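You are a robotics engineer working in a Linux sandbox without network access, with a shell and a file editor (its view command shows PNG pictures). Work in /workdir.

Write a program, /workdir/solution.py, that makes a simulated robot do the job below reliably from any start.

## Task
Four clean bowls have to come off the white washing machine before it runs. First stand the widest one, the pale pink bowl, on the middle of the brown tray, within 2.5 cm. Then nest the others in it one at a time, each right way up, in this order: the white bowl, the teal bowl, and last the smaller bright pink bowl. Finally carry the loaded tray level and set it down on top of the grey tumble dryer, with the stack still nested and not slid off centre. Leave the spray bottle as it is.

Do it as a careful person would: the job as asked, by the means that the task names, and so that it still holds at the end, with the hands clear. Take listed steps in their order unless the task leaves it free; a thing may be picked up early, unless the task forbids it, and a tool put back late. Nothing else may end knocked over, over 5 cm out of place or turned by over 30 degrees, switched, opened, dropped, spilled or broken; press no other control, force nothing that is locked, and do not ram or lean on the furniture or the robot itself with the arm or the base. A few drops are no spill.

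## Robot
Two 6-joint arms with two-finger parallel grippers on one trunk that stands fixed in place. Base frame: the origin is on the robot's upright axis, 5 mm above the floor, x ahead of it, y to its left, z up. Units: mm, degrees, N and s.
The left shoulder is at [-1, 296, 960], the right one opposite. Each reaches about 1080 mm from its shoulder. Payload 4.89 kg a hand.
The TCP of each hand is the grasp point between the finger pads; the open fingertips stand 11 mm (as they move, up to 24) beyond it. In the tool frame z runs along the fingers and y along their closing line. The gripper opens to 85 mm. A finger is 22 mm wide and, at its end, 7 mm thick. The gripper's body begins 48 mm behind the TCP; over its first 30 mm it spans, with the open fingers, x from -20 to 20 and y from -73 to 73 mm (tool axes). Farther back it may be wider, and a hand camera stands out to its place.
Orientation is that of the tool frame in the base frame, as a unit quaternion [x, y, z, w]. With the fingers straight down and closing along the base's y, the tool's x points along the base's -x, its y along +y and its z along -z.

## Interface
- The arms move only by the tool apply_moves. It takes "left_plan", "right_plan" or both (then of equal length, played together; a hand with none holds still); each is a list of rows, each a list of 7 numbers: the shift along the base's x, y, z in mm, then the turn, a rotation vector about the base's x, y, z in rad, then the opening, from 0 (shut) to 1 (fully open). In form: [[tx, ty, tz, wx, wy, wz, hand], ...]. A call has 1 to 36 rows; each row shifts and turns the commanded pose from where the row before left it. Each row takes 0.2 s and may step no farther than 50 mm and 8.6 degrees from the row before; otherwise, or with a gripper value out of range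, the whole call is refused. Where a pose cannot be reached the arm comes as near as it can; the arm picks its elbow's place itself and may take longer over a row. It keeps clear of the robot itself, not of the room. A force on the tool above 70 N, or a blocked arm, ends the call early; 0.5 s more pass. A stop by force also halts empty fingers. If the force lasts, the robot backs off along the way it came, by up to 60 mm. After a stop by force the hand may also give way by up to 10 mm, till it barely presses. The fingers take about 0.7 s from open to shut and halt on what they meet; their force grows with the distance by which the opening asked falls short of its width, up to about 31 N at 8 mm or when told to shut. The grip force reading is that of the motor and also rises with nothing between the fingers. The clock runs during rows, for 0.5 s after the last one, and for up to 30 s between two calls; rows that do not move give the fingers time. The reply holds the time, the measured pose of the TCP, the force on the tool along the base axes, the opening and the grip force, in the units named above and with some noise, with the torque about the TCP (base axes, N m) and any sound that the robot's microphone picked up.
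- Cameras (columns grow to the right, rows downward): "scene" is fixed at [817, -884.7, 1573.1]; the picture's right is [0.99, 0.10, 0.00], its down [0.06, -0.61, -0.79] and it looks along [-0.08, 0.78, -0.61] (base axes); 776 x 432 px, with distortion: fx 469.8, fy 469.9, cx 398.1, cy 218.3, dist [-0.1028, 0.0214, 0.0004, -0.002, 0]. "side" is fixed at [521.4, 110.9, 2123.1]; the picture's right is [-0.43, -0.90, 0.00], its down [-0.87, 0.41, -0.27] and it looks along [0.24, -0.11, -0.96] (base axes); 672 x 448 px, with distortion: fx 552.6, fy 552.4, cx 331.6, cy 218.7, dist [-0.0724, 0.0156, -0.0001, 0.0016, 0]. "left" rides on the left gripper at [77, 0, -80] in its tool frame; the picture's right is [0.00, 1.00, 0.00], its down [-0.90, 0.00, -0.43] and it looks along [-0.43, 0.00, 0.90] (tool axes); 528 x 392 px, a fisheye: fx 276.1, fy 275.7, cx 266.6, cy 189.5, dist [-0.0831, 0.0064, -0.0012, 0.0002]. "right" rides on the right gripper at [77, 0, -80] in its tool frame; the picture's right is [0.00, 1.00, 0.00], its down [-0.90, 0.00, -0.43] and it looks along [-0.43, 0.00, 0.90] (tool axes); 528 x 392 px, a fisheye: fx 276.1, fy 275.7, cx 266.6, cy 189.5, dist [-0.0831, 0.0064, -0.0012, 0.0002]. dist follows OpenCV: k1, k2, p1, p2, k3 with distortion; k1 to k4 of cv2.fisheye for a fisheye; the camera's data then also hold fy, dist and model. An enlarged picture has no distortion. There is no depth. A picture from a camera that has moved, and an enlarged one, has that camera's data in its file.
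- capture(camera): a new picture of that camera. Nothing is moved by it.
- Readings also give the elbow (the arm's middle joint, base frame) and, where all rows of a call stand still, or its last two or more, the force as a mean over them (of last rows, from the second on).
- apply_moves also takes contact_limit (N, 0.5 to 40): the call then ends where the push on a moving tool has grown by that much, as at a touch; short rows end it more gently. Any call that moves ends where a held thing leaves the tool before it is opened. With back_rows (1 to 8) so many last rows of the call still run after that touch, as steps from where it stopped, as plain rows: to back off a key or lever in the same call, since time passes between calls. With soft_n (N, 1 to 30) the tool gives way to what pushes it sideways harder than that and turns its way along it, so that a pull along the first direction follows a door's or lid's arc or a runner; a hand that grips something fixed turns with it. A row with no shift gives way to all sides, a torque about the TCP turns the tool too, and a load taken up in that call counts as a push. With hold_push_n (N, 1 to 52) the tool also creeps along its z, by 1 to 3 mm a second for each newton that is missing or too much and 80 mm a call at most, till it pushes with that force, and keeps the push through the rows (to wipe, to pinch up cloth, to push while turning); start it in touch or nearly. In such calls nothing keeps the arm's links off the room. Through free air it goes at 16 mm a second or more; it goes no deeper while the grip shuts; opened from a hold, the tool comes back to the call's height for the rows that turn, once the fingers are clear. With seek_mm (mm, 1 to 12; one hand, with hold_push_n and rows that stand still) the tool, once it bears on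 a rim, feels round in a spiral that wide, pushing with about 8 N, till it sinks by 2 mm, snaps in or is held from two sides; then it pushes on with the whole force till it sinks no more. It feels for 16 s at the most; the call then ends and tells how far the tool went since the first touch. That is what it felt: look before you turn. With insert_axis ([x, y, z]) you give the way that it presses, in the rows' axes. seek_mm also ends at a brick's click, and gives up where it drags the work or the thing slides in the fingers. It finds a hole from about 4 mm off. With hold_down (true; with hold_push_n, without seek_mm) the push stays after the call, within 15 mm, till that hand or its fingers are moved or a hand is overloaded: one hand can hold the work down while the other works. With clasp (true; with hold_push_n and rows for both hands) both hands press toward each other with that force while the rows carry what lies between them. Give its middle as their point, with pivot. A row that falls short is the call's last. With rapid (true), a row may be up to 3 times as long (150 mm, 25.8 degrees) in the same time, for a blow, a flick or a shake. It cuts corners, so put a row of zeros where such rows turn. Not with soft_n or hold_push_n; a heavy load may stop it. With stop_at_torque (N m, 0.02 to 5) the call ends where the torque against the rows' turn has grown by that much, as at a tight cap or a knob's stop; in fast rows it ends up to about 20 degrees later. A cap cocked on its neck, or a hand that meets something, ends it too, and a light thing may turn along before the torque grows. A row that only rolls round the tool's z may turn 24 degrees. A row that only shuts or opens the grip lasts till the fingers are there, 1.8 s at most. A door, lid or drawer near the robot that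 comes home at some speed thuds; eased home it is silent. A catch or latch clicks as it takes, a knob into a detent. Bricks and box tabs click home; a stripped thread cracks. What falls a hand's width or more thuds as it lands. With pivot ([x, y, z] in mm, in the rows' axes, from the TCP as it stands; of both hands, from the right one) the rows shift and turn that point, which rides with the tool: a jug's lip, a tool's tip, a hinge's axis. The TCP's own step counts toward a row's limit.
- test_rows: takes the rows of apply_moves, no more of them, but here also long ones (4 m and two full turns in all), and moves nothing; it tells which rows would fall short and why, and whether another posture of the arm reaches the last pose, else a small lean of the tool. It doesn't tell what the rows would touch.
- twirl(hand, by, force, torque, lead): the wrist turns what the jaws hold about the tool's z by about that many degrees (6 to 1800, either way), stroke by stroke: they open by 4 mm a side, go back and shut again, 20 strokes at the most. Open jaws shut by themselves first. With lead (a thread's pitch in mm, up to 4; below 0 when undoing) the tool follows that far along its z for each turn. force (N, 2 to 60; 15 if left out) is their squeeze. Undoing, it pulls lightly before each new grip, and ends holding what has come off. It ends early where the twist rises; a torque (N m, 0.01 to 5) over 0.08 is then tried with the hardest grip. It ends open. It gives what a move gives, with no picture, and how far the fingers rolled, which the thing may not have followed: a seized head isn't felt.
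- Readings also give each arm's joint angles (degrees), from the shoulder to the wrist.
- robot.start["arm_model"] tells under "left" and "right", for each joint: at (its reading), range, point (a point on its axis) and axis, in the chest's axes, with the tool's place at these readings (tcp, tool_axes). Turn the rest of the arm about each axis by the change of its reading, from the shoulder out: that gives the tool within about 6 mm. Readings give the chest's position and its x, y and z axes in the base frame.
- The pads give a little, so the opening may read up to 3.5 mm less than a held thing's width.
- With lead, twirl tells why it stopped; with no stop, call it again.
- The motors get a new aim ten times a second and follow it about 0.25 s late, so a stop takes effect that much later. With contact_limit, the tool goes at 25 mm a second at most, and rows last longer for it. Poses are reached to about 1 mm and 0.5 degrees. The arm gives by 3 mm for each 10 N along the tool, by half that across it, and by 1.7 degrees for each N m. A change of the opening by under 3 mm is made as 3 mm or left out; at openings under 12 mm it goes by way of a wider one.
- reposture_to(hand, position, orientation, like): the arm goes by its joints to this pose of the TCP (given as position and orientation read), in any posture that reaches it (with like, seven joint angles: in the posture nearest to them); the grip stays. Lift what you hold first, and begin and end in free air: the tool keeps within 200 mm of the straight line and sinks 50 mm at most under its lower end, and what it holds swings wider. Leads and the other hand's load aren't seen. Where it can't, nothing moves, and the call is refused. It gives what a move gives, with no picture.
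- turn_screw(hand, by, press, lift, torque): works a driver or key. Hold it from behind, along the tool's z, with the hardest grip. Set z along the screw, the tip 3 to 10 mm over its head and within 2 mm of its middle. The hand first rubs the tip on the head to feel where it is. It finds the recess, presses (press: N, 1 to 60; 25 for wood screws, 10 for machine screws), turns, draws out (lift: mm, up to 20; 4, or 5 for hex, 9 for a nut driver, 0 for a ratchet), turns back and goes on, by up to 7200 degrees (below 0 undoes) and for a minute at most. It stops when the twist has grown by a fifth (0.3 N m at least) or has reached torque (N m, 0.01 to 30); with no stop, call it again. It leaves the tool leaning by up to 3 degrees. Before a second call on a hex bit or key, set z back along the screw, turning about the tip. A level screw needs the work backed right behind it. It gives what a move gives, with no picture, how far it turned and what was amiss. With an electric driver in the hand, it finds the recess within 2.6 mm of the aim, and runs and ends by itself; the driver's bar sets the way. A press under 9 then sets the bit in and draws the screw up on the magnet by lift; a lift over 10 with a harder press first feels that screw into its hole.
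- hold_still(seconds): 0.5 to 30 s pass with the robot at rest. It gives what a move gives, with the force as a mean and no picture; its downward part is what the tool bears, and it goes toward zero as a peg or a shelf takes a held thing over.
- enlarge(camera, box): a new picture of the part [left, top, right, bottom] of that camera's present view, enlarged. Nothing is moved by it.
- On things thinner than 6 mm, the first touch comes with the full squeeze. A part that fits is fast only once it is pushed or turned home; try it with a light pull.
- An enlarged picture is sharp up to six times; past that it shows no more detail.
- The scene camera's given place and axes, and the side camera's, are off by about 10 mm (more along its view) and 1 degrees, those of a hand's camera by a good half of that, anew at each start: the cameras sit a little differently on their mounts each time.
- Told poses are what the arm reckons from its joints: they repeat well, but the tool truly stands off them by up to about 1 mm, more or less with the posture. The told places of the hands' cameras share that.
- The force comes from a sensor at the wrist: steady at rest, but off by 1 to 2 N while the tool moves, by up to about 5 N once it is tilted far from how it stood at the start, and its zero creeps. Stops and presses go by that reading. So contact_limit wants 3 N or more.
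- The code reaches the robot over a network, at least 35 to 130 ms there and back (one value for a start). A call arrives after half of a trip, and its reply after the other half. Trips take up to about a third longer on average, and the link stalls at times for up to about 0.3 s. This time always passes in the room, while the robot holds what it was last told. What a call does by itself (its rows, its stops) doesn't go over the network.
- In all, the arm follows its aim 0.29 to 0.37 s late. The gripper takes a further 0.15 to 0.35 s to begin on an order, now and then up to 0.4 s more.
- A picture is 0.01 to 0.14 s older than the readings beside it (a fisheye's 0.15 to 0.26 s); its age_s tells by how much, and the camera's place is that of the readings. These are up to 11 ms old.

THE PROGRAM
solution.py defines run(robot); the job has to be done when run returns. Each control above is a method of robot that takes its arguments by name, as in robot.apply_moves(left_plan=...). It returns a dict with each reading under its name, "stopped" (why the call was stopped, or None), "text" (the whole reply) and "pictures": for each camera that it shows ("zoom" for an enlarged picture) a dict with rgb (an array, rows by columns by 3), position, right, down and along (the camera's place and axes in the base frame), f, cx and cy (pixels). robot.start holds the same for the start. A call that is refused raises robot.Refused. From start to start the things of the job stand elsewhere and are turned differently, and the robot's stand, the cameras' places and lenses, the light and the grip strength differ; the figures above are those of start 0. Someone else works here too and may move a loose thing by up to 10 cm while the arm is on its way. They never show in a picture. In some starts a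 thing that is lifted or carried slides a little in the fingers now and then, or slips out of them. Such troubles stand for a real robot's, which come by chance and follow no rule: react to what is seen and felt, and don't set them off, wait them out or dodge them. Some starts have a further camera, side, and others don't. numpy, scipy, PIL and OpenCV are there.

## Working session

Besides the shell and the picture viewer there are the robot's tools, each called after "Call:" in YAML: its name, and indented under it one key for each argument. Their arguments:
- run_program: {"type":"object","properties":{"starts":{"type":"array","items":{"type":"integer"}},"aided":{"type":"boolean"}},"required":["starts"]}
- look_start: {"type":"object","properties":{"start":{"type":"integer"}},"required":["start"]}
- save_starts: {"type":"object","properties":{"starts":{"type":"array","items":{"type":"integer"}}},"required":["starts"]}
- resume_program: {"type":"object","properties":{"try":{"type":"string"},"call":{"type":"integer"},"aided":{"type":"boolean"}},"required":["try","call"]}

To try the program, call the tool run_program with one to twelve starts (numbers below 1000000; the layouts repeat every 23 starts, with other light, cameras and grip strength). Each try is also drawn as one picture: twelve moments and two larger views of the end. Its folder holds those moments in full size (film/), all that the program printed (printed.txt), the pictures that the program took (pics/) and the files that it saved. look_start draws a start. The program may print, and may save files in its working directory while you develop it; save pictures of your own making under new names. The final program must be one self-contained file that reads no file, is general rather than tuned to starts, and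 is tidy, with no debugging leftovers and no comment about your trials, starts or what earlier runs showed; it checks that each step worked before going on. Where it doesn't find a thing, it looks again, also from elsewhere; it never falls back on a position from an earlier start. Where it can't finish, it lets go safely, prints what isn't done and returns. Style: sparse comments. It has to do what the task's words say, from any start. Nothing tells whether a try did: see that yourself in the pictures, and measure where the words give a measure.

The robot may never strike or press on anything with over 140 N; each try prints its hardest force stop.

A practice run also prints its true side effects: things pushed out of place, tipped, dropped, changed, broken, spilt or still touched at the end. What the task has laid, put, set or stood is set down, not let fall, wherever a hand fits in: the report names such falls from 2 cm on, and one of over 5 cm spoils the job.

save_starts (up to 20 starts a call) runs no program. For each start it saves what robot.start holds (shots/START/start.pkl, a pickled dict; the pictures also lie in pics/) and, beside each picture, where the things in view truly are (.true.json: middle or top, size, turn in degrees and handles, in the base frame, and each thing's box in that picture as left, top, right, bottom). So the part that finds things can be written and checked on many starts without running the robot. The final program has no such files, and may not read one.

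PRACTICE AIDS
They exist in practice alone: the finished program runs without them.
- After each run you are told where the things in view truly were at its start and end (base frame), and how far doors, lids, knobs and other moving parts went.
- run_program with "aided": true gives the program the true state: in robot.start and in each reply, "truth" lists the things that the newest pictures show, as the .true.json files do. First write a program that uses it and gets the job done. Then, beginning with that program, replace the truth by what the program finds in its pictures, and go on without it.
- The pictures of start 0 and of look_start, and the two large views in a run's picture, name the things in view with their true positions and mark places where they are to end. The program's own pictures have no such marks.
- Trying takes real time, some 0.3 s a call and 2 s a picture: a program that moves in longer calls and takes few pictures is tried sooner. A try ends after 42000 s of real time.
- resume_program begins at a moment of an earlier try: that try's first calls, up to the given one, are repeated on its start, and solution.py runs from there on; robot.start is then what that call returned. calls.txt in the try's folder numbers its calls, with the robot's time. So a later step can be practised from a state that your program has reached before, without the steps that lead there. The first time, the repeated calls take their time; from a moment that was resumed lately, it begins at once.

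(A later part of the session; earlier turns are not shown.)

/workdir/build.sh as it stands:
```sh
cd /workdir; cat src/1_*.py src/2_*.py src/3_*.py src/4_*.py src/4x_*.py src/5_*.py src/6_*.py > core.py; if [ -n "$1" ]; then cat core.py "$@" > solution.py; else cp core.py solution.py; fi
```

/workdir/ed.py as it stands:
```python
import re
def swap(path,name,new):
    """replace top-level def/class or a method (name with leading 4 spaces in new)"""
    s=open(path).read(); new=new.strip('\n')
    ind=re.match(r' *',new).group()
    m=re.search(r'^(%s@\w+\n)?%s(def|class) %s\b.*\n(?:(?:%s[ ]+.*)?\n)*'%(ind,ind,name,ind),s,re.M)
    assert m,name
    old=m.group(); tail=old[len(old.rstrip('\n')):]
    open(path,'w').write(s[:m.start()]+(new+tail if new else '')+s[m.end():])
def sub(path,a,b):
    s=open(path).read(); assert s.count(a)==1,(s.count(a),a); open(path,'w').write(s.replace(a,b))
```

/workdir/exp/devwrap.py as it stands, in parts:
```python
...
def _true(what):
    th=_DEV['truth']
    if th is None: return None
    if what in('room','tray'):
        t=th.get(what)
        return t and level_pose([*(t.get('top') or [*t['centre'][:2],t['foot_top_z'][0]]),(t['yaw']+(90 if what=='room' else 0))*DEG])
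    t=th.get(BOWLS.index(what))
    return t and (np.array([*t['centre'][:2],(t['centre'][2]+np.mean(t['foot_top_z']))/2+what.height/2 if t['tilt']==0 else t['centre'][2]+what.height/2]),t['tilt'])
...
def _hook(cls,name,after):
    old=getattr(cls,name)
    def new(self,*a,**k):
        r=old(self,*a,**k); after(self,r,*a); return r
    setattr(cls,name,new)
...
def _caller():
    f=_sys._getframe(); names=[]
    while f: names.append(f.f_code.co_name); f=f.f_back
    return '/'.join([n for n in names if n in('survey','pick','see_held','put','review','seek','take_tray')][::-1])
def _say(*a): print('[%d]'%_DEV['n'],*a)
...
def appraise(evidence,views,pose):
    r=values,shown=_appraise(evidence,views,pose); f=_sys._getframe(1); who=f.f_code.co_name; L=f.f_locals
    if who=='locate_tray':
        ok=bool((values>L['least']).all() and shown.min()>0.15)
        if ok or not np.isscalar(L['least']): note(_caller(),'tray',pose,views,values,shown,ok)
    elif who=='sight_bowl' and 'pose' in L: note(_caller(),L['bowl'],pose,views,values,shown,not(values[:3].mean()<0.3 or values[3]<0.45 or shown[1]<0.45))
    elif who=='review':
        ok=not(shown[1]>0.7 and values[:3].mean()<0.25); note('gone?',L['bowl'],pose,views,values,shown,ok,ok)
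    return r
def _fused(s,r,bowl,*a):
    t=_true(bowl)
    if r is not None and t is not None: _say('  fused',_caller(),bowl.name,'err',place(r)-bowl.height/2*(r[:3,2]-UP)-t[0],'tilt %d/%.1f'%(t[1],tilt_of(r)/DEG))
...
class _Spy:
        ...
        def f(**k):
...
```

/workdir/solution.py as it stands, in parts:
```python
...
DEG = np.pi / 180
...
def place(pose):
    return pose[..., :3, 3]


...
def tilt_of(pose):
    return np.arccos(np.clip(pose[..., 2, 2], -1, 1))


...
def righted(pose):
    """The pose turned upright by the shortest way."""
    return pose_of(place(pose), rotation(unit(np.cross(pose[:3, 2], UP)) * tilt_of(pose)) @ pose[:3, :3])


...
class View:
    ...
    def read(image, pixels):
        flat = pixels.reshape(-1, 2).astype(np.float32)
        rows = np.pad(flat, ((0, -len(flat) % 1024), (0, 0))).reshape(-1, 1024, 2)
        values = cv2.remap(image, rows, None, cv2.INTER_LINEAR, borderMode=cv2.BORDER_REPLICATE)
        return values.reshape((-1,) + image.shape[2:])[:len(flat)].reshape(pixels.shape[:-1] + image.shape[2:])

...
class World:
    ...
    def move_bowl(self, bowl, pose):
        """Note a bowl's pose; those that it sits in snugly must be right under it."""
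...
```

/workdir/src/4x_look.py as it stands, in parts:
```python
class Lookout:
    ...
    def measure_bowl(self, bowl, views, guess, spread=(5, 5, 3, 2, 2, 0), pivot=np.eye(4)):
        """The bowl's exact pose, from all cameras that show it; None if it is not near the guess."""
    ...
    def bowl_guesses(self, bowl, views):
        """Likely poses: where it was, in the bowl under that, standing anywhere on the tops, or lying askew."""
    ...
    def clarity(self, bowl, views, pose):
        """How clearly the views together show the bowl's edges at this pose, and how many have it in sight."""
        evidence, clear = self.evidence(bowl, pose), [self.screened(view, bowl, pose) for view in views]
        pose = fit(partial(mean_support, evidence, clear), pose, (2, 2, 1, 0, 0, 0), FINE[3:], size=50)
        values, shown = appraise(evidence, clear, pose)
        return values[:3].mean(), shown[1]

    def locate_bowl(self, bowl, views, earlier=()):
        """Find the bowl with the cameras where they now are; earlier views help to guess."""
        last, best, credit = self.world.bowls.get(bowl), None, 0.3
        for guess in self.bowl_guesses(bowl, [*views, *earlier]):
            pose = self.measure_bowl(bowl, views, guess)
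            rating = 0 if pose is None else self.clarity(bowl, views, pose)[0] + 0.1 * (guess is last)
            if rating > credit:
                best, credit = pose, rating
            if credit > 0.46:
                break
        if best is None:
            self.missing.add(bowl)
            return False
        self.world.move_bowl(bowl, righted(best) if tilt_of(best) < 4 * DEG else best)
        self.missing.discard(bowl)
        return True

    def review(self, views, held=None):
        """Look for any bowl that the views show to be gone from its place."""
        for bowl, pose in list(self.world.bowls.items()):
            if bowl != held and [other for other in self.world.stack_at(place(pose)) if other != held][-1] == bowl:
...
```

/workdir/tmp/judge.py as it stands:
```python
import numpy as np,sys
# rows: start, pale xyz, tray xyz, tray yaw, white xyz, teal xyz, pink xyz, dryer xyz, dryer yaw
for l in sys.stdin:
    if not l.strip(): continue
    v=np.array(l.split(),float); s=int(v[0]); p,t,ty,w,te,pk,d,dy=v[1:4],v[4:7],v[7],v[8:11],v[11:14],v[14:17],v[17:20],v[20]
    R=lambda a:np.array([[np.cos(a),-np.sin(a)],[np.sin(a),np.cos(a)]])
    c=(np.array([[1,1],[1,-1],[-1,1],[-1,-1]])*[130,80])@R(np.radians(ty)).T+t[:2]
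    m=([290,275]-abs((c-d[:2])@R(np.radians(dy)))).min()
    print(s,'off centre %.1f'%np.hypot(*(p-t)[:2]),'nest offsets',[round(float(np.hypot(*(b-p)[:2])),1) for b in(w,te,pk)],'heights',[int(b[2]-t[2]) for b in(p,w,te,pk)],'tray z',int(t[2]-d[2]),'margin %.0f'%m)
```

```bash
cd /workdir && python - <<'EOF'
from ed import *
p='src/4x_look.py'
swap(p,'locate_bowl','''
    def locate_bowl(self, bowl, views, earlier=()):
        """Find the bowl with the cameras where they now are; earlier views help to guess."""
        best, needed = None, 0.3
        trust = 0.0 if bowl in self.missing else 0.1  # in the first guess, where it was last seen
        for guess in self.bowl_guesses(bowl, [*views, *earlier]):
            pose = self.measure_bowl(bowl, views, guess)
            rating = 0.0 if pose is None else self.clarity(bowl, views, pose)[0] + trust
            trust = 0.0
            if rating > needed:
                best, needed = pose, rating + 0.03
                if rating > 0.46:
                    break
        if best is None:
            self.missing.add(bowl)
            return False
        self.world.move_bowl(bowl, righted(best) if tilt_of(best) < 4 * DEG else best)
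        self.missing.discard(bowl)
        return True
''')
s=open('exp/devwrap.py').read()
s=s.replace("elif who=='review':","elif who=='clarity' and f.f_back.f_code.co_name=='review':")
s=s.replace("def _fused","_hook(Lookout,'locate_bowl',lambda s,r,bowl,*a: _true(bowl) is not None and _say('  located',_caller(),bowl.name,place(s.world.bowls[bowl])-_true(bowl)[0] if r else 'NO'))\ndef _fused")
open('exp/devwrap.py','w').write(s)
EOF
sh build.sh; export OMP_NUM_THREADS=1 OPENBLAS_NUM_THREADS=1; (python tmp/bowltest.py 0 > tmp/t0.txt 2>&1 & python tmp/bowltest.py 1 > tmp/t1.txt 2>&1; wait); cat tmp/t0.txt tmp/t1.txt | grep -v "bowl [01]" | cut -c1-150;  awk 'length > 120 {print FILENAME": "FNR": "length}' solution.py
```

```text
lean 0 white False 180:0.15
survey 017_start15 white True 14:0.53
lean right/wrong/missed [8. 0. 1.] s, zooms [6.85 7.44]
survey right/wrong/missed [12.  1.  0.] s, zooms [4.35 2.54]
same right/wrong/missed [16.  0.  0.] s, zooms [4.77 3.94]
moved right/wrong/missed [16.  0.  0.] s, zooms [6.35 5.38]
fallen right/wrong/missed [16.  0.  0.] s, zooms [5.82 4.06]
seated right/wrong/missed [18.  0.  2.] s, zooms [0.93 0.05]
dropped in right/wrong/missed [18.  0.  2.] s, zooms [1.39 0.25]
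lean 0 white True 180:0.15 171:0.32 137:0.30
survey 018_start92 white True 11:0.35
survey 023_start293 white True 10:0.46
lean right/wrong/missed [8. 1. 0.] s, zooms [6.9  7.67]
survey right/wrong/missed [11.  2.  0.] s, zooms [4.93 4.15]
same right/wrong/missed [16.  0.  0.] s, zooms [4.11 4.06]
moved right/wrong/missed [16.  0.  0.] s, zooms [4.92 4.44]
fallen right/wrong/missed [16.  0.  0.] s, zooms [4.76 3.69]
seated right/wrong/missed [17.  0.  2.] s, zooms [0.92 0.  ]
dropped in right/wrong/missed [17.  0.  2.] s, zooms [1.58 0.32]
```

Call:
run_program:
  starts: [1024,1025,1026,1027,1028,1029,1030,1031,1032,1033,1034,1040]
  aided: false

```text
start 1024: the program ran to its end; ended at 316 s after 195 calls; force stops 0; side effects: none; picture: runs/026_start1024/film.png
truly, at the start (base frame, mm): manicure bowl middle [1080.0, -156.0, 880.0], turned -117.0 degrees; stone tray middle [730.0, -70.0, 862.0], turned -93.0 degrees; rinse bowl middle [1019.0, -322.0, 877.0], turned -2.0 degrees; mixing bowl middle [689.0, -356.0, 877.0], turned -95.0 degrees; mixing bowl middle [835.0, -462.0, 877.0], turned 123.0 degrees; tumble dryer top top [914.0, 420.0, 851.0], turned -93.0 degrees; laundry liquid bottle middle [941.0, -468.0, 1395.0], turned -93.0 degrees; washing machine program dial middle [598.0, -198.0, 778.0], turned to -0.0 degrees (shut 0.0, open 315.0)
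truly, at the end (base frame, mm): manicure bowl middle [784.0, 343.0, 884.0], turned -120.0 degrees; stone tray middle [789.0, 340.0, 862.0], turned -94.0 degrees; rinse bowl middle [789.0, 341.0, 888.0], turned 2.0 degrees; mixing bowl middle [789.0, 341.0, 905.0], turned -95.0 degrees; mixing bowl middle [789.0, 342.0, 924.0], turned 123.0 degrees; tumble dryer top top [914.0, 420.0, 851.0], turned -93.0 degrees; tumble dryer power button middle [614.0, 287.0, 762.0], slid to -0.0 (shut 0.0, open 2.0); tumble dryer start button middle [608.0, 182.0, 762.0], slid to -0.0 (shut 0.0, open 2.0); tumble dryer program dial middle [615.0, 442.0, 778.0], turned to -0.0 degrees (shut 0.0, open 315.0); hand towel middle [1074.0, 323.0, 1316.0], its own corners [[1017.0, 426.0, 1304.0], [1016.0, 416.0, 1310.0], [999.0, 417.0, 1315.0], [1027.0, 422.0, 1322.0]], 28% lying open; tumble dryer water tank middle [708.0, 620.0, 770.0], slid to 0.0 (shut 0.0, open 200.0); washing machine soap drawer middle [700.0, -23.0, 771.0], slid to 0.0 (shut 0.0, open 200.0)
truly, parts that move: washing machine program dial turns from 0 (shut) to 315 (open) degrees: -0 at the start, -0 to -0 on the way, -0 at the end; tumble dryer start button slides from 0 (shut) to 2 (open) mm: -0 at the start, -0 to -0 on the way, -0 at the end; tumble dryer power button slides from 0 (shut) to 2 (open) mm: -0 at the start, -0 to -0 on the way, -0 at the end; washing machine soap drawer slides from 0 (shut) to 200 (open) mm: 0 at the start, 0 to 0 on the way, 0 at the end; washing machine power button slides from 0 (shut) to 2 (open) mm: -0 at the start, -0 to -0 on the way, -0 at the end; tumble dryer program dial turns from 0 (shut) to 315 (open) degrees: -0 at the start, -0 to -0 on the way, -0 at the end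; washing machine start button slides from 0 (shut) to 2 (open) mm: -0 at the start, -0 to -0 on the way, -0 at the end; tumble dryer water tank slides from 0 (shut) to 200 (open) mm: 0 at the start, 0 to 0 on the way, 0 at the end

start 1025: the program ran to its end; ended at 291 s after 175 calls; force stops 0; side effects: none; picture: runs/026_start1025/film.png
truly, at the start (base frame, mm): manicure bowl middle [769.0, 658.0, 869.0], turned 0.0 degrees; stone tray middle [622.0, 427.0, 852.0], turned 43.0 degrees; rinse bowl middle [963.0, 521.0, 867.0], turned -161.0 degrees; mixing bowl middle [768.0, 227.0, 867.0], turned 119.0 degrees; mixing bowl middle [905.0, 320.0, 867.0], turned 63.0 degrees; tumble dryer top top [359.0, 965.0, 841.0], turned -47.0 degrees; tumble dryer start button middle [319.0, 579.0, 752.0], slid to -0.0 (shut 0.0, open 2.0)
truly, at the end (base frame, mm): manicure bowl middle [396.0, 714.0, 873.0], turned 2.0 degrees; stone tray middle [399.0, 716.0, 852.0], turned 43.0 degrees; rinse bowl middle [397.0, 718.0, 878.0], turned -164.0 degrees; mixing bowl middle [397.0, 718.0, 893.0], turned 118.0 degrees; mixing bowl middle [397.0, 718.0, 910.0], turned 61.0 degrees; tumble dryer top top [359.0, 965.0, 841.0], turned -47.0 degrees; washing machine soap drawer middle [531.0, 504.0, 761.0], slid to 0.0 (shut 0.0, open 200.0); washing machine program dial middle [587.0, 309.0, 768.0], turned to -0.0 degrees (shut 0.0, open 315.0); tumble dryer start button middle [319.0, 579.0, 752.0], slid to -0.0 (shut 0.0, open 2.0); hand towel middle [710.0, 831.0, 1305.0], its own corners [[596.0, 860.0, 1294.0], [603.0, 853.0, 1300.0], [590.0, 841.0, 1304.0], [606.0, 865.0, 1311.0]], 28% lying open; hand towel middle [540.0, 1014.0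, 1305.0], its own corners [[426.0, 1043.0, 1294.0], [433.0, 1036.0, 1300.0], [420.0, 1024.0, 1304.0], [436.0, 1048.0, 1311.0]], 28% lying open
truly, parts that move: tumble dryer start button slides from 0 (shut) to 2 (open) mm: -0 at the start, -0 to -0 on the way, -0 at the end; glass cleaner spray trigger turns from 0 (shut) to 20 (open) degrees: -0 at the start, -0 to -0 on the way, -0 at the end; washing machine program dial turns from 0 (shut) to 315 (open) degrees: -0 at the start, -0 to -0 on the way, -0 at the end; washing machine power button slides from 0 (shut) to 2 (open) mm: -0 at the start, -0 to -0 on the way, -0 at the end; washing machine soap drawer slides from 0 (shut) to 200 (open) mm: 0 at the start, 0 to 0 on the way, 0 at the end; washing machine start button slides from 0 (shut) to 2 (open) mm: -0 at the start, -0 to -0 on the way, -0 at the end; washing machine door turns from 0 (shut) to 130 (open) degrees: 0 at the start, 0 to 0 on the way, 0 at the end; tumble dryer program dial turns from 0 (shut) to 315 (open) degrees: -0 at the start, -0 to -0 on the way, -0 at the end

start 1026: the program ran to its end; ended at 300 s after 184 calls; force stops 0; side effects: none; picture: runs/026_start1026/film.png
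truly, at the start (base frame, mm): manicure bowl middle [1004.0, 25.0, 868.0], turned 97.0 degrees; stone tray middle [712.0, 47.0, 851.0], turned 94.0 degrees; rinse bowl middle [1035.0, -206.0, 866.0], turned 136.0 degrees; mixing bowl middle [703.0, -263.0, 866.0], turned 84.0 degrees; mixing bowl middle [890.0, -333.0, 866.0], turned 86.0 degrees; tumble dryer top top [886.0, 512.0, 840.0], turned -88.0 degrees; washing machine program dial middle [629.0, -133.0, 767.0], turned to -0.0 degrees (shut 0.0, open 315.0)
truly, at the end (base frame, mm): manicure bowl middle [740.0, 389.0, 872.0], turned 87.0 degrees; stone tray middle [745.0, 390.0, 851.0], turned 91.0 degrees; rinse bowl middle [745.0, 390.0, 877.0], turned 137.0 degrees; mixing bowl middle [745.0, 390.0, 895.0], turned 78.0 degrees; mixing bowl middle [745.0, 390.0, 912.0], turned 81.0 degrees; tumble dryer top top [886.0, 512.0, 840.0], turned -88.0 degrees; tumble dryer power button middle [600.0, 351.0, 751.0], slid to -0.0 (shut 0.0, open 2.0); tumble dryer start button middle [604.0, 247.0, 751.0], slid to -0.0 (shut 0.0, open 2.0); tumble dryer program dial middle [586.0, 506.0, 767.0], turned to -0.0 degrees (shut 0.0, open 315.0); washing machine soap drawer middle [714.0, 51.0, 760.0], slid to 0.0 (shut 0.0, open 200.0); hand towel middle [1055.0, 430.0, 1304.0], its own corners [[988.0, 527.0, 1293.0], [988.0, 518.0, 1299.0], [971.0, 517.0, 1303.0], [998.0, 524.0, 1310.0]], 28% lying open; tumble dryer water tank middle [662.0, 692.0, 759.0], slid to 0.0 (shut 0.0, open 200.0)
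truly, parts that move: washing machine program dial turns from 0 (shut) to 315 (open) degrees: -0 at the start, -0 to -0 on the way, -0 at the end; washing machine power button slides from 0 (shut) to 2 (open) mm: -0 at the start, -0 to -0 on the way, -0 at the end; washing machine soap drawer slides from 0 (shut) to 200 (open) mm: 0 at the start, 0 to 0 on the way, 0 at the end; washing machine start button slides from 0 (shut) to 2 (open) mm: -0 at the start, -0 to -0 on the way, -0 at the end; tumble dryer start button slides from 0 (shut) to 2 (open) mm: -0 at the start, -0 to -0 on the way, -0 at the end; tumble dryer program dial turns from 0 (shut) to 315 (open) degrees: -0 at the start, -0 to -0 on the way, -0 at the end; tumble dryer power button slides from 0 (shut) to 2 (open) mm: -0 at the start, -0 to -0 on the way, -0 at the end; washing machine door turns from 0 (shut) to 130 (open) degrees: 0 at the start, 0 to 0 on the way, 0 at the end

start 1027: the program ran to its end; ended at 288 s after 169 calls; force stops 0; side effects: none; picture: runs/026_start1027/film.png
truly, at the start (base frame, mm): manicure bowl middle [848.0, 641.0, 875.0], turned -23.0 degrees; stone tray middle [618.0, 448.0, 857.0], turned -48.0 degrees; rinse bowl middle [1023.0, 447.0, 872.0], turned -156.0 degrees; mixing bowl middle [783.0, 206.0, 872.0], turned -138.0 degrees; mixing bowl middle [907.0, 278.0, 872.0], turned -138.0 degrees; tumble dryer top top [397.0, 922.0, 846.0], turned -48.0 degrees; tumble dryer start button middle [352.0, 538.0, 757.0], slid to -0.0 (shut 0.0, open 2.0); washing machine soap drawer middle [563.0, 459.0, 766.0], slid to 0.0 (shut 0.0, open 200.0); tumble dryer power button middle [282.0, 616.0, 757.0], slid to -0.0 (shut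 0.0, open 2.0)
truly, at the end (base frame, mm): manicure bowl middle [355.0, 692.0, 878.0], turned -23.0 degrees; stone tray middle [357.0, 694.0, 857.0], turned -48.0 degrees; rinse bowl middle [360.0, 694.0, 883.0], turned -159.0 degrees; mixing bowl middle [361.0, 694.0, 901.0], turned -139.0 degrees; mixing bowl middle [361.0, 694.0, 916.0], turned -140.0 degrees; tumble dryer top top [397.0, 922.0, 846.0], turned -48.0 degrees; tumble dryer start button middle [352.0, 538.0, 757.0], slid to -0.0 (shut 0.0, open 2.0); washing machine soap drawer middle [563.0, 459.0, 766.0], slid to 0.0 (shut 0.0, open 200.0); glass cleaner spray trigger middle [435.0, 1052.0, 1072.0], turned to -0.0 degrees (shut 0.0, open 20.0); washing machine program dial middle [616.0, 264.0, 773.0], turned to -0.0 degrees (shut 0.0, open 315.0); glass cleaner spray middle [459.0, 1025.0, 981.0], turned -48.0 degrees; tumble dryer program dial middle [172.0, 725.0, 773.0], turned to -0.0 degrees (shut 0.0, open 315.0); hand towel middle [579.0, 969.0, 1311.0], its own corners [[466.0, 1000.0, 1299.0], [472.0, 993.0, 1305.0], [459.0, 981.0, 1310.0], [475.0, 1004.0, 1316.0]], 28% lying open; tumble dryer water tank middle [110.0, 917.0, 765.0], slid to 0.0 (shut 0.0, open 200.0); hand towel middle [411.0, 1154.0, 1311.0], its own corners [[298.0, 1185.0, 1299.0], [304.0, 1178.0, 1305.0], [291.0, 1166.0, 1310.0], [308.0, 1190.0, 1316.0]], 29% lying open
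truly, parts that move: tumble dryer start button slides from 0 (shut) to 2 (open) mm: -0 at the start, -0 to -0 on the way, -0 at the end; washing machine soap drawer slides from 0 (shut) to 200 (open) mm: 0 at the start, 0 to 0 on the way, 0 at the end; tumble dryer power button slides from 0 (shut) to 2 (open) mm: -0 at the start, -0 to -0 on the way, -0 at the end; glass cleaner spray trigger turns from 0 (shut) to 20 (open) degrees: -0 at the start, -0 to -0 on the way, -0 at the end; washing machine program dial turns from 0 (shut) to 315 (open) degrees: -0 at the start, -0 to -0 on the way, -0 at the end; washing machine power button slides from 0 (shut) to 2 (open) mm: -0 at the start, -0 to -0 on the way, -0 at the end; washing machine start button slides from 0 (shut) to 2 (open) mm: -0 at the start, -0 to -0 on the way, -0 at the end; washing machine door turns from 0 (shut) to 130 (open) degrees: 0 at the start, 0 to 0 on the way, 0 at the end

start 1028: the program ran to its end; ended at 264 s after 163 calls; force stops 0; side effects: none; picture: runs/026_start1028/film.png
truly, at the start (base frame, mm): manicure bowl middle [1028.0, -6.0, 888.0], turned -89.0 degrees; stone tray middle [768.0, 14.0, 871.0], turned 83.0 degrees; rinse bowl middle [967.0, -162.0, 885.0], turned 168.0 degrees; mixing bowl middle [721.0, -239.0, 885.0], turned 50.0 degrees; mixing bowl middle [883.0, -331.0, 885.0], turned -95.0 degrees; tumble dryer top top [886.0, 509.0, 860.0], turned -87.0 degrees; washing machine program dial middle [642.0, -141.0, 786.0], turned to -0.0 degrees (shut 0.0, open 315.0); washing machine soap drawer middle [724.0, 44.0, 779.0], slid to 0.0 (shut 0.0, open 200.0)
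truly, at the end (base frame, mm): manicure bowl middle [740.0, 382.0, 892.0], turned -76.0 degrees; stone tray middle [745.0, 379.0, 871.0], turned 92.0 degrees; rinse bowl middle [747.0, 384.0, 896.0], turned -180.0 degrees; mixing bowl middle [747.0, 384.0, 914.0], turned 58.0 degrees; mixing bowl middle [746.0, 384.0, 933.0], turned -88.0 degrees; tumble dryer top top [886.0, 509.0, 860.0], turned -87.0 degrees; tumble dryer power button middle [603.0, 343.0, 770.0], slid to -0.0 (shut 0.0, open 2.0); tumble dryer start button middle [609.0, 238.0, 770.0], slid to -0.0 (shut 0.0, open 2.0); tumble dryer program dial middle [587.0, 497.0, 786.0], turned to -0.0 degrees (shut 0.0, open 315.0); glass cleaner spray middle [813.0, 715.0, 995.0], turned -87.0 degrees; washing machine soap drawer middle [724.0, 44.0, 779.0], slid to 0.0 (shut 0.0, open 200.0); hand towel middle [1056.0, 431.0, 1324.0], its own corners [[988.0, 526.0, 1313.0], [989.0, 517.0, 1318.0], [971.0, 515.0, 1323.0], [998.0, 523.0, 1330.0]], 28% lying open; tumble dryer water tank middle [659.0, 685.0, 778.0], slid to 0.0 (shut 0.0, open 200.0)
truly, parts that move: washing machine program dial turns from 0 (shut) to 315 (open) degrees: -0 at the start, -0 to -0 on the way, -0 at the end; washing machine soap drawer slides from 0 (shut) to 200 (open) mm: 0 at the start, 0 to 0 on the way, 0 at the end; washing machine power button slides from 0 (shut) to 2 (open) mm: -0 at the start, -0 to -0 on the way, -0 at the end; washing machine start button slides from 0 (shut) to 2 (open) mm: -0 at the start, -0 to -0 on the way, -0 at the end; tumble dryer start button slides from 0 (shut) to 2 (open) mm: -0 at the start, -0 to -0 on the way, -0 at the end; tumble dryer program dial turns from 0 (shut) to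 315 (open) degrees: -0 at the start, -0 to -0 on the way, -0 at the end; tumble dryer power button slides from 0 (shut) to 2 (open) mm: -0 at the start, -0 to -0 on the way, -0 at the end; washing machine door turns from 0 (shut) to 130 (open) degrees: 0 at the start, 0 to 0 on the way, 0 at the end

start 1029: the program ran to its end; ended at 292 s after 183 calls; force stops 0; side effects: none; picture: runs/026_start1029/film.png
truly, at the start (base frame, mm): manicure bowl middle [904.0, -62.0, 877.0], turned 67.0 degrees; stone tray middle [689.0, -11.0, 860.0], turned 92.0 degrees; rinse bowl middle [1042.0, -240.0, 875.0], turned 81.0 degrees; mixing bowl middle [700.0, -326.0, 875.0], turned -163.0 degrees; mixing bowl middle [868.0, -363.0, 875.0], turned -44.0 degrees; tumble dryer top top [877.0, 480.0, 849.0], turned -89.0 degrees; washing machine program dial middle [611.0, -160.0, 776.0], turned to -0.0 degrees (shut 0.0, open 315.0)
truly, at the end (base frame, mm): manicure bowl middle [758.0, 392.0, 881.0], turned 65.0 degrees; stone tray middle [763.0, 392.0, 860.0], turned 91.0 degrees; rinse bowl middle [764.0, 393.0, 886.0], turned 84.0 degrees; mixing bowl middle [764.0, 393.0, 900.0], turned -173.0 degrees; mixing bowl middle [764.0, 393.0, 915.0], turned -44.0 degrees; tumble dryer top top [877.0, 480.0, 849.0], turned -89.0 degrees; tumble dryer power button middle [589.0, 324.0, 760.0], slid to -0.0 (shut 0.0, open 2.0); tumble dryer start button middle [591.0, 219.0, 760.0], slid to -0.0 (shut 0.0, open 2.0); tumble dryer program dial middle [578.0, 479.0, 776.0], turned to -0.0 degrees (shut 0.0, open 315.0); hand towel middle [1045.0, 397.0, 1313.0], its own corners [[979.0, 494.0, 1302.0], [980.0, 485.0, 1308.0], [962.0, 484.0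, 1312.0], [990.0, 491.0, 1319.0]], 28% lying open; tumble dryer water tank middle [656.0, 664.0, 768.0], slid to 0.0 (shut 0.0, open 200.0)
truly, parts that move: washing machine program dial turns from 0 (shut) to 315 (open) degrees: -0 at the start, -0 to -0 on the way, -0 at the end; washing machine power button slides from 0 (shut) to 2 (open) mm: -0 at the start, -0 to -0 on the way, -0 at the end; washing machine start button slides from 0 (shut) to 2 (open) mm: -0 at the start, -0 to -0 on the way, -0 at the end; washing machine soap drawer slides from 0 (shut) to 200 (open) mm: 0 at the start, 0 to 0 on the way, 0 at the end; tumble dryer start button slides from 0 (shut) to 2 (open) mm: -0 at the start, -0 to -0 on the way, -0 at the end; tumble dryer power button slides from 0 (shut) to 2 (open) mm: -0 at the start, -0 to -0 on the way, -0 at the end; tumble dryer program dial turns from 0 (shut) to 315 (open) degrees: -0 at the start, -0 to -0 on the way, -0 at the end; washing machine door turns from 0 (shut) to 130 (open) degrees: 0 at the start, 0 to 0 on the way, 0 at the end

start 1030: the program ran to its end; ended at 286 s after 169 calls; force stops 0; side effects: none; picture: runs/026_start1030/film.png
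truly, at the start (base frame, mm): manicure bowl middle [1033.0, 29.0, 872.0], turned 116.0 degrees; stone tray middle [741.0, 11.0, 854.0], turned 125.0 degrees; rinse bowl middle [1069.0, -184.0, 869.0], turned 109.0 degrees; mixing bowl middle [757.0, -294.0, 869.0], turned -106.0 degrees; mixing bowl middle [921.0, -298.0, 869.0], turned 173.0 degrees; tumble dryer top top [869.0, 546.0, 844.0], turned -85.0 degrees; washing machine program dial middle [644.0, -111.0, 770.0], turned to -0.0 degrees (shut 0.0, open 315.0)
truly, at the end (base frame, mm): manicure bowl middle [722.0, 414.0, 876.0], turned 82.0 degrees; stone tray middle [730.0, 413.0, 854.0], turned 95.0 degrees; rinse bowl middle [727.0, 411.0, 880.0], turned 77.0 degrees; mixing bowl middle [727.0, 411.0, 898.0], turned -135.0 degrees; mixing bowl middle [727.0, 411.0, 915.0], turned 144.0 degrees; tumble dryer top top [869.0, 546.0, 844.0], turned -85.0 degrees; tumble dryer power button middle [591.0, 372.0, 754.0], slid to -0.0 (shut 0.0, open 2.0); tumble dryer start button middle [600.0, 267.0, 754.0], slid to -0.0 (shut 0.0, open 2.0); tumble dryer program dial middle [570.0, 525.0, 770.0], turned to -0.0 degrees (shut 0.0, open 315.0); hand towel middle [1042.0, 473.0, 1308.0], its own corners [[970.0, 566.0, 1296.0], [971.0, 557.0, 1302.0], [954.0, 555.0, 1307.0], [981.0, 564.0, 1314.0]], 28% lying open; washing machine soap drawer middle [720.0, 77.0, 763.0], slid to 0.0 (shut 0.0, open 200.0); tumble dryer water tank middle [637.0, 715.0, 762.0], slid to 0.0 (shut 0.0, open 200.0)
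truly, parts that move: washing machine program dial turns from 0 (shut) to 315 (open) degrees: -0 at the start, -0 to -0 on the way, -0 at the end; washing machine power button slides from 0 (shut) to 2 (open) mm: -0 at the start, -0 to -0 on the way, -0 at the end; washing machine start button slides from 0 (shut) to 2 (open) mm: -0 at the start, -0 to -0 on the way, -0 at the end; washing machine soap drawer slides from 0 (shut) to 200 (open) mm: 0 at the start, 0 to 0 on the way, 0 at the end; tumble dryer start button slides from 0 (shut) to 2 (open) mm: -0 at the start, -0 to -0 on the way, -0 at the end; tumble dryer power button slides from 0 (shut) to 2 (open) mm: -0 at the start, -0 to -0 on the way, -0 at the end; tumble dryer program dial turns from 0 (shut) to 315 (open) degrees: -0 at the start, -0 to -0 on the way, -0 at the end; tumble dryer water tank slides from 0 (shut) to 200 (open) mm: 0 at the start, 0 to 0 on the way, 0 at the end

start 1031: the program ran to its end; ended at 283 s after 169 calls; force stops 0; side effects: none; picture: runs/026_start1031/film.png
truly, at the start (base frame, mm): manicure bowl middle [705.0, 777.0, 870.0], turned 114.0 degrees; stone tray middle [509.0, 522.0, 853.0], turned -65.0 degrees; rinse bowl middle [783.0, 590.0, 867.0], turned -108.0 degrees; mixing bowl middle [668.0, 333.0, 867.0], turned 90.0 degrees; mixing bowl middle [855.0, 390.0, 867.0], turned -179.0 degrees; tumble dryer top top [252.0, 986.0, 842.0], turned -42.0 degrees; washing machine soap drawer middle [463.0, 542.0, 761.0], slid to 0.0 (shut 0.0, open 200.0); tumble dryer start button middle [246.0, 599.0, 752.0], slid to -0.0 (shut 0.0, open 2.0); washing machine program dial middle [536.0, 354.0, 768.0], turned to -0.0 degrees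 (shut 0.0, open 315.0); hand towel middle [613.0, 884.0, 1306.0], its own corners [[498.0, 903.0, 1295.0], [505.0, 897.0, 1300.0], [493.0, 883.0, 1305.0], [507.0, 908.0, 1312.0]], 28% lying open
truly, at the end (base frame, mm): manicure bowl middle [239.0, 734.0, 874.0], turned 140.0 degrees; stone tray middle [241.0, 737.0, 853.0], turned -42.0 degrees; rinse bowl middle [243.0, 736.0, 878.0], turned -83.0 degrees; mixing bowl middle [243.0, 736.0, 897.0], turned 114.0 degrees; mixing bowl middle [243.0, 737.0, 916.0], turned -155.0 degrees; tumble dryer top top [252.0, 986.0, 842.0], turned -42.0 degrees; washing machine soap drawer middle [463.0, 542.0, 761.0], slid to 0.0 (shut 0.0, open 200.0); washing machine program dial middle [536.0, 354.0, 768.0], turned to -0.0 degrees (shut 0.0, open 315.0); tumble dryer program dial middle [48.0, 768.0, 768.0], turned to -0.0 degrees (shut 0.0, open 315.0); glass cleaner spray trigger middle [233.0, 1158.0, 1067.0], turned to -0.0 degrees (shut 0.0, open 20.0); glass cleaner spray middle [260.0, 1134.0, 977.0], turned -42.0 degrees; hand towel middle [428.0, 1051.0, 1306.0], its own corners [[312.0, 1070.0, 1295.0], [319.0, 1064.0, 1300.0], [307.0, 1051.0, 1305.0], [321.0, 1076.0, 1312.0]], 28% lying open; washing machine power button middle [657.0, 256.0, 752.0], slid to -0.0 (shut 0.0, open 2.0); tumble dryer water tank middle [-33.0, 952.0, 760.0], slid to 0.0 (shut 0.0, open 200.0)
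truly, parts that move: washing machine soap drawer slides from 0 (shut) to 200 (open) mm: 0 at the start, 0 to 0 on the way, 0 at the end; tumble dryer start button slides from 0 (shut) to 2 (open) mm: -0 at the start, -0 to -0 on the way, -0 at the end; washing machine program dial turns from 0 (shut) to 315 (open) degrees: -0 at the start, -0 to -0 on the way, -0 at the end; glass cleaner spray trigger turns from 0 (shut) to 20 (open) degrees: -0 at the start, -0 to -0 on the way, -0 at the end; washing machine power button slides from 0 (shut) to 2 (open) mm: -0 at the start, -0 to -0 on the way, -0 at the end; washing machine start button slides from 0 (shut) to 2 (open) mm: -0 at the start, -0 to -0 on the way, -0 at the end; tumble dryer power button slides from 0 (shut) to 2 (open) mm: -0 at the start, -0 to -0 on the way, -0 at the end; washing machine door turns from 0 (shut) to 130 (open) degrees: 0 at the start, 0 to 0 on the way, 0 at the end

start 1032: the program ran to its end; ended at 302 s after 194 calls; force stops 0; side effects: none; picture: runs/026_start1032/film.png
truly, at the start (base frame, mm): manicure bowl middle [993.0, -13.0, 873.0], turned 122.0 degrees; stone tray middle [775.0, -48.0, 856.0], turned 90.0 degrees; rinse bowl middle [962.0, -185.0, 870.0], turned -91.0 degrees; mixing bowl middle [668.0, -342.0, 870.0], turned 176.0 degrees; mixing bowl middle [897.0, -399.0, 870.0], turned -122.0 degrees; tumble dryer top top [915.0, 433.0, 845.0], turned -94.0 degrees; washing machine program dial middle [594.0, -182.0, 771.0], turned to -0.0 degrees (shut 0.0, open 315.0); washing machine start button middle [585.0, -442.0, 755.0], slid to -0.0 (shut 0.0, open 2.0)
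truly, at the end (base frame, mm): manicure bowl middle [788.0, 357.0, 877.0], turned 132.0 degrees; stone tray middle [793.0, 354.0, 856.0], turned 86.0 degrees; rinse bowl middle [792.0, 356.0, 881.0], turned -94.0 degrees; mixing bowl middle [792.0, 356.0, 900.0], turned 172.0 degrees; mixing bowl middle [792.0, 356.0, 918.0], turned -127.0 degrees; tumble dryer top top [915.0, 433.0, 845.0], turned -94.0 degrees; tumble dryer power button middle [614.0, 303.0, 755.0], slid to -0.0 (shut 0.0, open 2.0); tumble dryer start button middle [607.0, 198.0, 755.0], slid to -0.0 (shut 0.0, open 2.0); tumble dryer program dial middle [616.0, 458.0, 771.0], turned to -0.0 degrees (shut 0.0, open 315.0); glass cleaner spray trigger middle [986.0, 676.0, 1070.0], turned to -0.0 degrees (shut 0.0, open 20.0); glass cleaner spray middle [984.0, 639.0, 980.0], turned -94.0 degrees; hand towel middle [1074.0, 335.0, 1309.0], its own corners [[1018.0, 438.0, 1298.0], [1018.0, 428.0, 1303.0], [1000.0, 429.0, 1308.0], [1028.0, 434.0, 1315.0]], 28% lying open; tumble dryer water tank middle [711.0, 635.0, 763.0], slid to 0.0 (shut 0.0, open 200.0); washing machine soap drawer middle [697.0, -8.0, 764.0], slid to 0.0 (shut 0.0, open 200.0)
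truly, parts that move: washing machine program dial turns from 0 (shut) to 315 (open) degrees: -0 at the start, -0 to -0 on the way, -0 at the end; washing machine start button slides from 0 (shut) to 2 (open) mm: -0 at the start, -0 to -0 on the way, -0 at the end; tumble dryer start button slides from 0 (shut) to 2 (open) mm: -0 at the start, -0 to -0 on the way, -0 at the end; tumble dryer power button slides from 0 (shut) to 2 (open) mm: -0 at the start, -0 to -0 on the way, -0 at the end; washing machine power button slides from 0 (shut) to 2 (open) mm: -0 at the start, -0 to -0 on the way, -0 at the end; washing machine soap drawer slides from 0 (shut) to 200 (open) mm: 0 at the start, 0 to 0 on the way, 0 at the end; tumble dryer program dial turns from 0 (shut) to 315 (open) degrees: -0 at the start, -0 to -0 on the way, -0 at the end; tumble dryer water tank slides from 0 (shut) to 200 (open) mm: 0 at the start, 0 to 0 on the way, 0 at the end

start 1033: the program ran to its end; ended at 280 s after 166 calls; force stops 0; side effects: none; picture: runs/026_start1033/film.png
truly, at the start (base frame, mm): manicure bowl middle [1041.0, 68.0, 872.0], turned 133.0 degrees; stone tray middle [780.0, 48.0, 854.0], turned -13.0 degrees; rinse bowl middle [1008.0, -148.0, 869.0], turned 163.0 degrees; mixing bowl middle [729.0, -221.0, 869.0], turned -174.0 degrees; mixing bowl middle [864.0, -251.0, 869.0], turned -84.0 degrees; tumble dryer top top [840.0, 585.0, 843.0], turned -84.0 degrees; washing machine program dial middle [629.0, -76.0, 770.0], turned to -0.0 degrees (shut 0.0, open 315.0)
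truly, at the end (base frame, mm): manicure bowl middle [702.0, 451.0, 876.0], turned 61.0 degrees; stone tray middle [703.0, 448.0, 854.0], turned -84.0 degrees; rinse bowl middle [703.0, 446.0, 880.0], turned 90.0 degrees; mixing bowl middle [703.0, 446.0, 895.0], turned 115.0 degrees; mixing bowl middle [702.0, 446.0, 914.0], turned -155.0 degrees; tumble dryer top top [840.0, 585.0, 843.0], turned -84.0 degrees; tumble dryer start button middle [577.0, 301.0, 754.0], slid to -0.0 (shut 0.0, open 2.0); tumble dryer power button middle [566.0, 405.0, 754.0], slid to -0.0 (shut 0.0, open 2.0); tumble dryer program dial middle [542.0, 558.0, 770.0], turned to -0.0 degrees (shut 0.0, open 315.0); glass cleaner spray trigger middle [950.0, 643.0, 1069.0], turned to -0.0 degrees (shut 0.0, open 20.0); washing machine soap drawer middle [701.0, 113.0, 763.0], slid to 0.0 (shut 0.0, open 200.0); glass cleaner spray middle [954.0, 607.0, 978.0], turned -84.0 degrees
truly, parts that move: washing machine program dial turns from 0 (shut) to 315 (open) degrees: -0 at the start, -0 to -0 on the way, -0 at the end; glass cleaner spray trigger turns from 0 (shut) to 20 (open) degrees: -0 at the start, -0 to -0 on the way, -0 at the end; washing machine start button slides from 0 (shut) to 2 (open) mm: -0 at the start, -0 to -0 on the way, -0 at the end; washing machine power button slides from 0 (shut) to 2 (open) mm: -0 at the start, -0 to -0 on the way, -0 at the end; washing machine soap drawer slides from 0 (shut) to 200 (open) mm: 0 at the start, 0 to 0 on the way, 0 at the end; tumble dryer program dial turns from 0 (shut) to 315 (open) degrees: -0 at the start, -0 to -0 on the way, -0 at the end; tumble dryer water tank slides from 0 (shut) to 200 (open) mm: 0 at the start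, 0 to 0 on the way, 0 at the end; tumble dryer start button slides from 0 (shut) to 2 (open) mm: -0 at the start, -0 to -0 on the way, -0 at the end

start 1034: the program ran to its end; ended at 279 s after 166 calls; force stops 0; side effects: none; picture: runs/026_start1034/film.png
truly, at the start (base frame, mm): manicure bowl middle [1018.0, 1.0, 871.0], turned -126.0 degrees; stone tray middle [743.0, 114.0, 854.0], turned -80.0 degrees; rinse bowl middle [1021.0, -178.0, 869.0], turned -88.0 degrees; mixing bowl middle [714.0, -243.0, 869.0], turned 52.0 degrees; mixing bowl middle [872.0, -246.0, 869.0], turned -175.0 degrees; tumble dryer top top [860.0, 575.0, 843.0], turned -85.0 degrees
truly, at the end (base frame, mm): manicure bowl middle [710.0, 443.0, 875.0], turned -125.0 degrees; stone tray middle [713.0, 439.0, 854.0], turned -85.0 degrees; rinse bowl middle [714.0, 441.0, 880.0], turned -93.0 degrees; mixing bowl middle [714.0, 441.0, 899.0], turned 48.0 degrees; mixing bowl middle [714.0, 441.0, 915.0], turned 180.0 degrees; tumble dryer top top [860.0, 575.0, 843.0], turned -85.0 degrees; tumble dryer start button middle [591.0, 298.0, 754.0], slid to -0.0 (shut 0.0, open 2.0); tumble dryer power button middle [582.0, 402.0, 754.0], slid to -0.0 (shut 0.0, open 2.0); tumble dryer program dial middle [562.0, 556.0, 770.0], turned to -0.0 degrees (shut 0.0, open 315.0); washing machine soap drawer middle [710.0, 107.0, 763.0], slid to 0.0 (shut 0.0, open 200.0)
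truly, parts that move: washing machine program dial turns from 0 (shut) to 315 (open) degrees: -0 at the start, -0 to -0 on the way, -0 at the end; washing machine power button slides from 0 (shut) to 2 (open) mm: -0 at the start, -0 to -0 on the way, -0 at the end; washing machine start button slides from 0 (shut) to 2 (open) mm: -0 at the start, -0 to -0 on the way, -0 at the end; washing machine soap drawer slides from 0 (shut) to 200 (open) mm: 0 at the start, 0 to 0 on the way, 0 at the end; tumble dryer start button slides from 0 (shut) to 2 (open) mm: -0 at the start, -0 to -0 on the way, -0 at the end; tumble dryer program dial turns from 0 (shut) to 315 (open) degrees: -0 at the start, -0 to -0 on the way, -0 at the end; tumble dryer power button slides from 0 (shut) to 2 (open) mm: -0 at the start, -0 to -0 on the way, -0 at the end; tumble dryer water tank slides from 0 (shut) to 200 (open) mm: 0 at the start, 0 to 0 on the way, 0 at the end

start 1040: the program ran to its end; ended at 312 s after 183 calls; force stops 0; side effects: none; picture: runs/026_start1040/film.png
truly, at the start (base frame, mm): manicure bowl middle [649.0, 755.0, 870.0], turned 89.0 degrees; stone tray middle [551.0, 539.0, 853.0], turned -36.0 degrees; rinse bowl middle [897.0, 685.0, 868.0], turned 63.0 degrees; mixing bowl middle [716.0, 380.0, 868.0], turned 55.0 degrees; mixing bowl middle [867.0, 508.0, 868.0], turned -56.0 degrees; tumble dryer top top [200.0, 1024.0, 842.0], turned -38.0 degrees; washing machine program dial middle [524.0, 411.0, 768.0], turned to -0.0 degrees (shut 0.0, open 315.0); washing machine soap drawer middle [440.0, 595.0, 762.0], slid to 0.0 (shut 0.0, open 200.0)
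truly, at the end (base frame, mm): manicure bowl middle [198.0, 797.0, 874.0], turned 93.0 degrees; stone tray middle [204.0, 797.0, 853.0], turned -38.0 degrees; rinse bowl middle [202.0, 800.0, 879.0], turned 64.0 degrees; mixing bowl middle [202.0, 800.0, 897.0], turned 53.0 degrees; mixing bowl middle [201.0, 800.0, 915.0], turned -55.0 degrees; tumble dryer top top [200.0, 1024.0, 842.0], turned -38.0 degrees; washing machine program dial middle [524.0, 411.0, 768.0], turned to -0.0 degrees (shut 0.0, open 315.0); hand towel middle [372.0, 1100.0, 1306.0], its own corners [[255.0, 1112.0, 1295.0], [262.0, 1106.0, 1301.0], [252.0, 1092.0, 1305.0], [264.0, 1118.0, 1312.0]], 28% lying open; washing machine soap drawer middle [440.0, 595.0, 762.0], slid to 0.0 (shut 0.0, open 200.0); washing machine power button middle [651.0, 321.0, 752.0], slid to -0.0 (shut 0.0, open 2.0); tumble dryer program dial middle [10.0, 793.0, 768.0], turned to -0.0 degrees (shut 0.0, open 315.0); glass cleaner spray trigger middle [177.0, 1189.0, 1067.0], turned to -0.0 degrees (shut 0.0, open 20.0); hand towel middle [568.0, 945.0, 1306.0], its own corners [[451.0, 956.0, 1295.0], [458.0, 951.0, 1301.0], [447.0, 937.0, 1305.0], [460.0, 962.0, 1312.0]], 28% lying open; glass cleaner spray middle [205.0, 1167.0, 977.0], turned -38.0 degrees
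truly, parts that move: washing machine program dial turns from 0 (shut) to 315 (open) degrees: -0 at the start, -0 to -0 on the way, -0 at the end; washing machine soap drawer slides from 0 (shut) to 200 (open) mm: 0 at the start, 0 to 0 on the way, 0 at the end; washing machine power button slides from 0 (shut) to 2 (open) mm: -0 at the start, -0 to -0 on the way, -0 at the end; washing machine start button slides from 0 (shut) to 2 (open) mm: -0 at the start, -0 to -0 on the way, -0 at the end; tumble dryer start button slides from 0 (shut) to 2 (open) mm: -0 at the start, -0 to -0 on the way, -0 at the end; tumble dryer power button slides from 0 (shut) to 2 (open) mm: -0 at the start, -0 to -0 on the way, -0 at the end; washing machine door turns from 0 (shut) to 130 (open) degrees: 0 at the start, 0 to 0 on the way, 0 at the end; tumble dryer program dial turns from 0 (shut) to 315 (open) degrees: -0 at the start, -0 to -0 on the way, -0 at the end
```

```bash
cd /workdir && cp solution.py old/final_b.py && python tmp/judge.py <<'EOF'
1024 784 343 884 789 340 862 -94 789 341 888 789 341 905 789 342 924 914 420 851 -93
1025 396 714 873 399 716 852 43 397 718 878 397 718 893 397 718 910 359 965 841 -47
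1026 740 389 872 745 390 851 91 745 390 877 745 390 895 745 390 912 886 512 840 -88
1027 355 692 878 357 694 857 -48 360 694 883 361 694 901 361 694 916 397 922 846 -48
1028 740 382 892 745 379 871 92 747 384 896 747 384 914 746 384 933 886 509 860 -87
1029 758 392 881 763 392 860 91 764 393 886 764 393 900 764 393 915 877 480 849 -89
1030 722 414 876 730 413 854 95 727 411 880 727 411 898 727 411 915 869 546 844 -85
1031 239 734 874 241 737 853 -42 243 736 878 243 736 897 243 737 916 252 986 842 -42
1032 788 357 877 793 354 856 86 792 356 881 792 356 900 792 356 918 915 433 845 -94
1033 702 451 876 703 448 854 -84 703 446 880 703 446 895 702 446 914 840 585 843 -84
1034 710 443 875 713 439 854 -85 714 441 880 714 441 899 714 441 915 860 575 843 -85
1040 198 797 874 204 797 853 -38 202 800 879 202 800 897 201 800 915 200 1024 842 -38
EOF
cat runs/026*/printed.txt | wc -c
for d in runs/026_start*; do echo -n "${d#*start} "; awk '{printf "%s", ($4=="apply_moves"?"m":($4=="capture"?"C":""))}' $d/calls.txt | sed -E 's/m+/-/g'; echo; done
```

```text
1024 off centre 5.8 nest offsets [5.4, 5.4, 5.1] heights [22, 26, 43, 62] tray z 11 margin 72
1025 off centre 3.6 nest offsets [4.1, 4.1, 4.1] heights [21, 26, 41, 58] tray z 11 margin 1
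1026 off centre 5.1 nest offsets [5.1, 5.1, 5.1] heights [21, 26, 44, 61] tray z 11 margin 42
1027 off centre 2.8 nest offsets [5.4, 6.3, 6.3] heights [21, 26, 44, 59] tray z 11 margin 13
1028 off centre 5.8 nest offsets [7.3, 7.3, 6.3] heights [21, 25, 43, 62] tray z 11 margin 36
1029 off centre 5.0 nest offsets [6.1, 6.1, 6.1] heights [21, 26, 40, 55] tray z 11 margin 74
1030 off centre 8.1 nest offsets [5.8, 5.8, 5.8] heights [22, 26, 44, 61] tray z 10 margin 40
1031 off centre 3.6 nest offsets [4.5, 4.5, 5.0] heights [21, 25, 44, 63] tray z 11 margin 2
1032 off centre 5.8 nest offsets [4.1, 4.1, 4.1] heights [21, 25, 44, 62] tray z 11 margin 73
1033 off centre 3.2 nest offsets [5.1, 5.1, 5.0] heights [22, 26, 41, 60] tray z 11 margin 38
1034 off centre 5.0 nest offsets [4.5, 4.5, 4.5] heights [21, 26, 45, 61] tray z 11 margin 37
1040 off centre 6.0 nest offsets [5.0, 5.0, 4.2] heights [21, 26, 44, 62] tray z 11 margin 17
0
1024 -CC-CC-CC-CC-C-CC-CC-CC-C-CC-CC-CC-CC-CC-C-CC-CC-CC-CC-CC-C-CC-CC-CC-CC-CC-C-CC-CC-CC-CC-CC-CCCC
1025 -CC-CC-CC-C-CC-CC-CC-CC-CC-C-CC-CC-CC-CC-CC-C-CC-CC-CC-CC-CC-CC-CC-C-CC-CC-CC-CC-CC-CCCC
1026 -CC-CC-CC-C-CC-CC-CC-CC-CC-C-CC-CC-CC-CC-CC-C-CC-CC-CC-C-CC-CC-CC-CC-CC-C-CC-CC-CC-CC-CC-CCCC
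1027 -CC-CC-CC-C-CC-CC-CC-CC-CC-C-CC-CC-CC-CC-CC-C-CC-CC-CC-CC-CC-C-CC-CC-CC-CC-CC-CCCC
1028 -CC-CC-CC-C-CC-CC-CC-CC-CC-C-CC-CC-CC-CC-CC-C-CC-CC-CC-CC-CC-C-CC-CC-CC-CC-CC-CCCC
1029 -CC-CC-CC-C-CC-CC-CC-CC-CC-C-CC-CC-CC-CC-CC-C-CC-CC-CC-CC-CC-C-CC-CC-CC-C-CC-CC-CC-CC-CC-CCCC
1030 -CC-CC-CC-C-CC-CC-CC-CC-CC-C-CC-CC-CC-CC-CC-C-CC-CC-CC-CC-CC-C-CC-CC-CC-CC-CC-CCCC
1031 -CC-CC-CC-CC-C-CC-CC-CC-CC-CC-C-CC-CC-CC-CC-CC-C-CC-CC-CC-CC-CC-C-CC-CC-CC-CC-CC-CCCC
1032 -CC-CC-CC-C-CC-CC-CC-CC-C-CC-CC-CC-CC-CC-C-CC-CC-CC-CC-CC-C-CC-CC-CC-CC-CC-C-CC-CC-CC-CC-CC-CCCC
1033 -CC-CC-CC-C-CC-CC-CC-CC-CC-C-CC-CC-CC-CC-CC-C-CC-CC-CC-CC-CC-C-CC-CC-CC-CC-CC-CCCC
1034 -CC-CC-CC-C-CC-CC-CC-CC-CC-C-CC-CC-CC-CC-CC-C-CC-CC-CC-CC-CC-C-CC-CC-CC-CC-CC-CCCC
1040 -CC-CC-CC-C-CC-CC-CC-CC-CC-C-CC-CC-CC-CC-CC-C-CC-CC-CC-CC-CC-C-CC-CC-CC-CC-CC-CCCC-CC-CCCC
```

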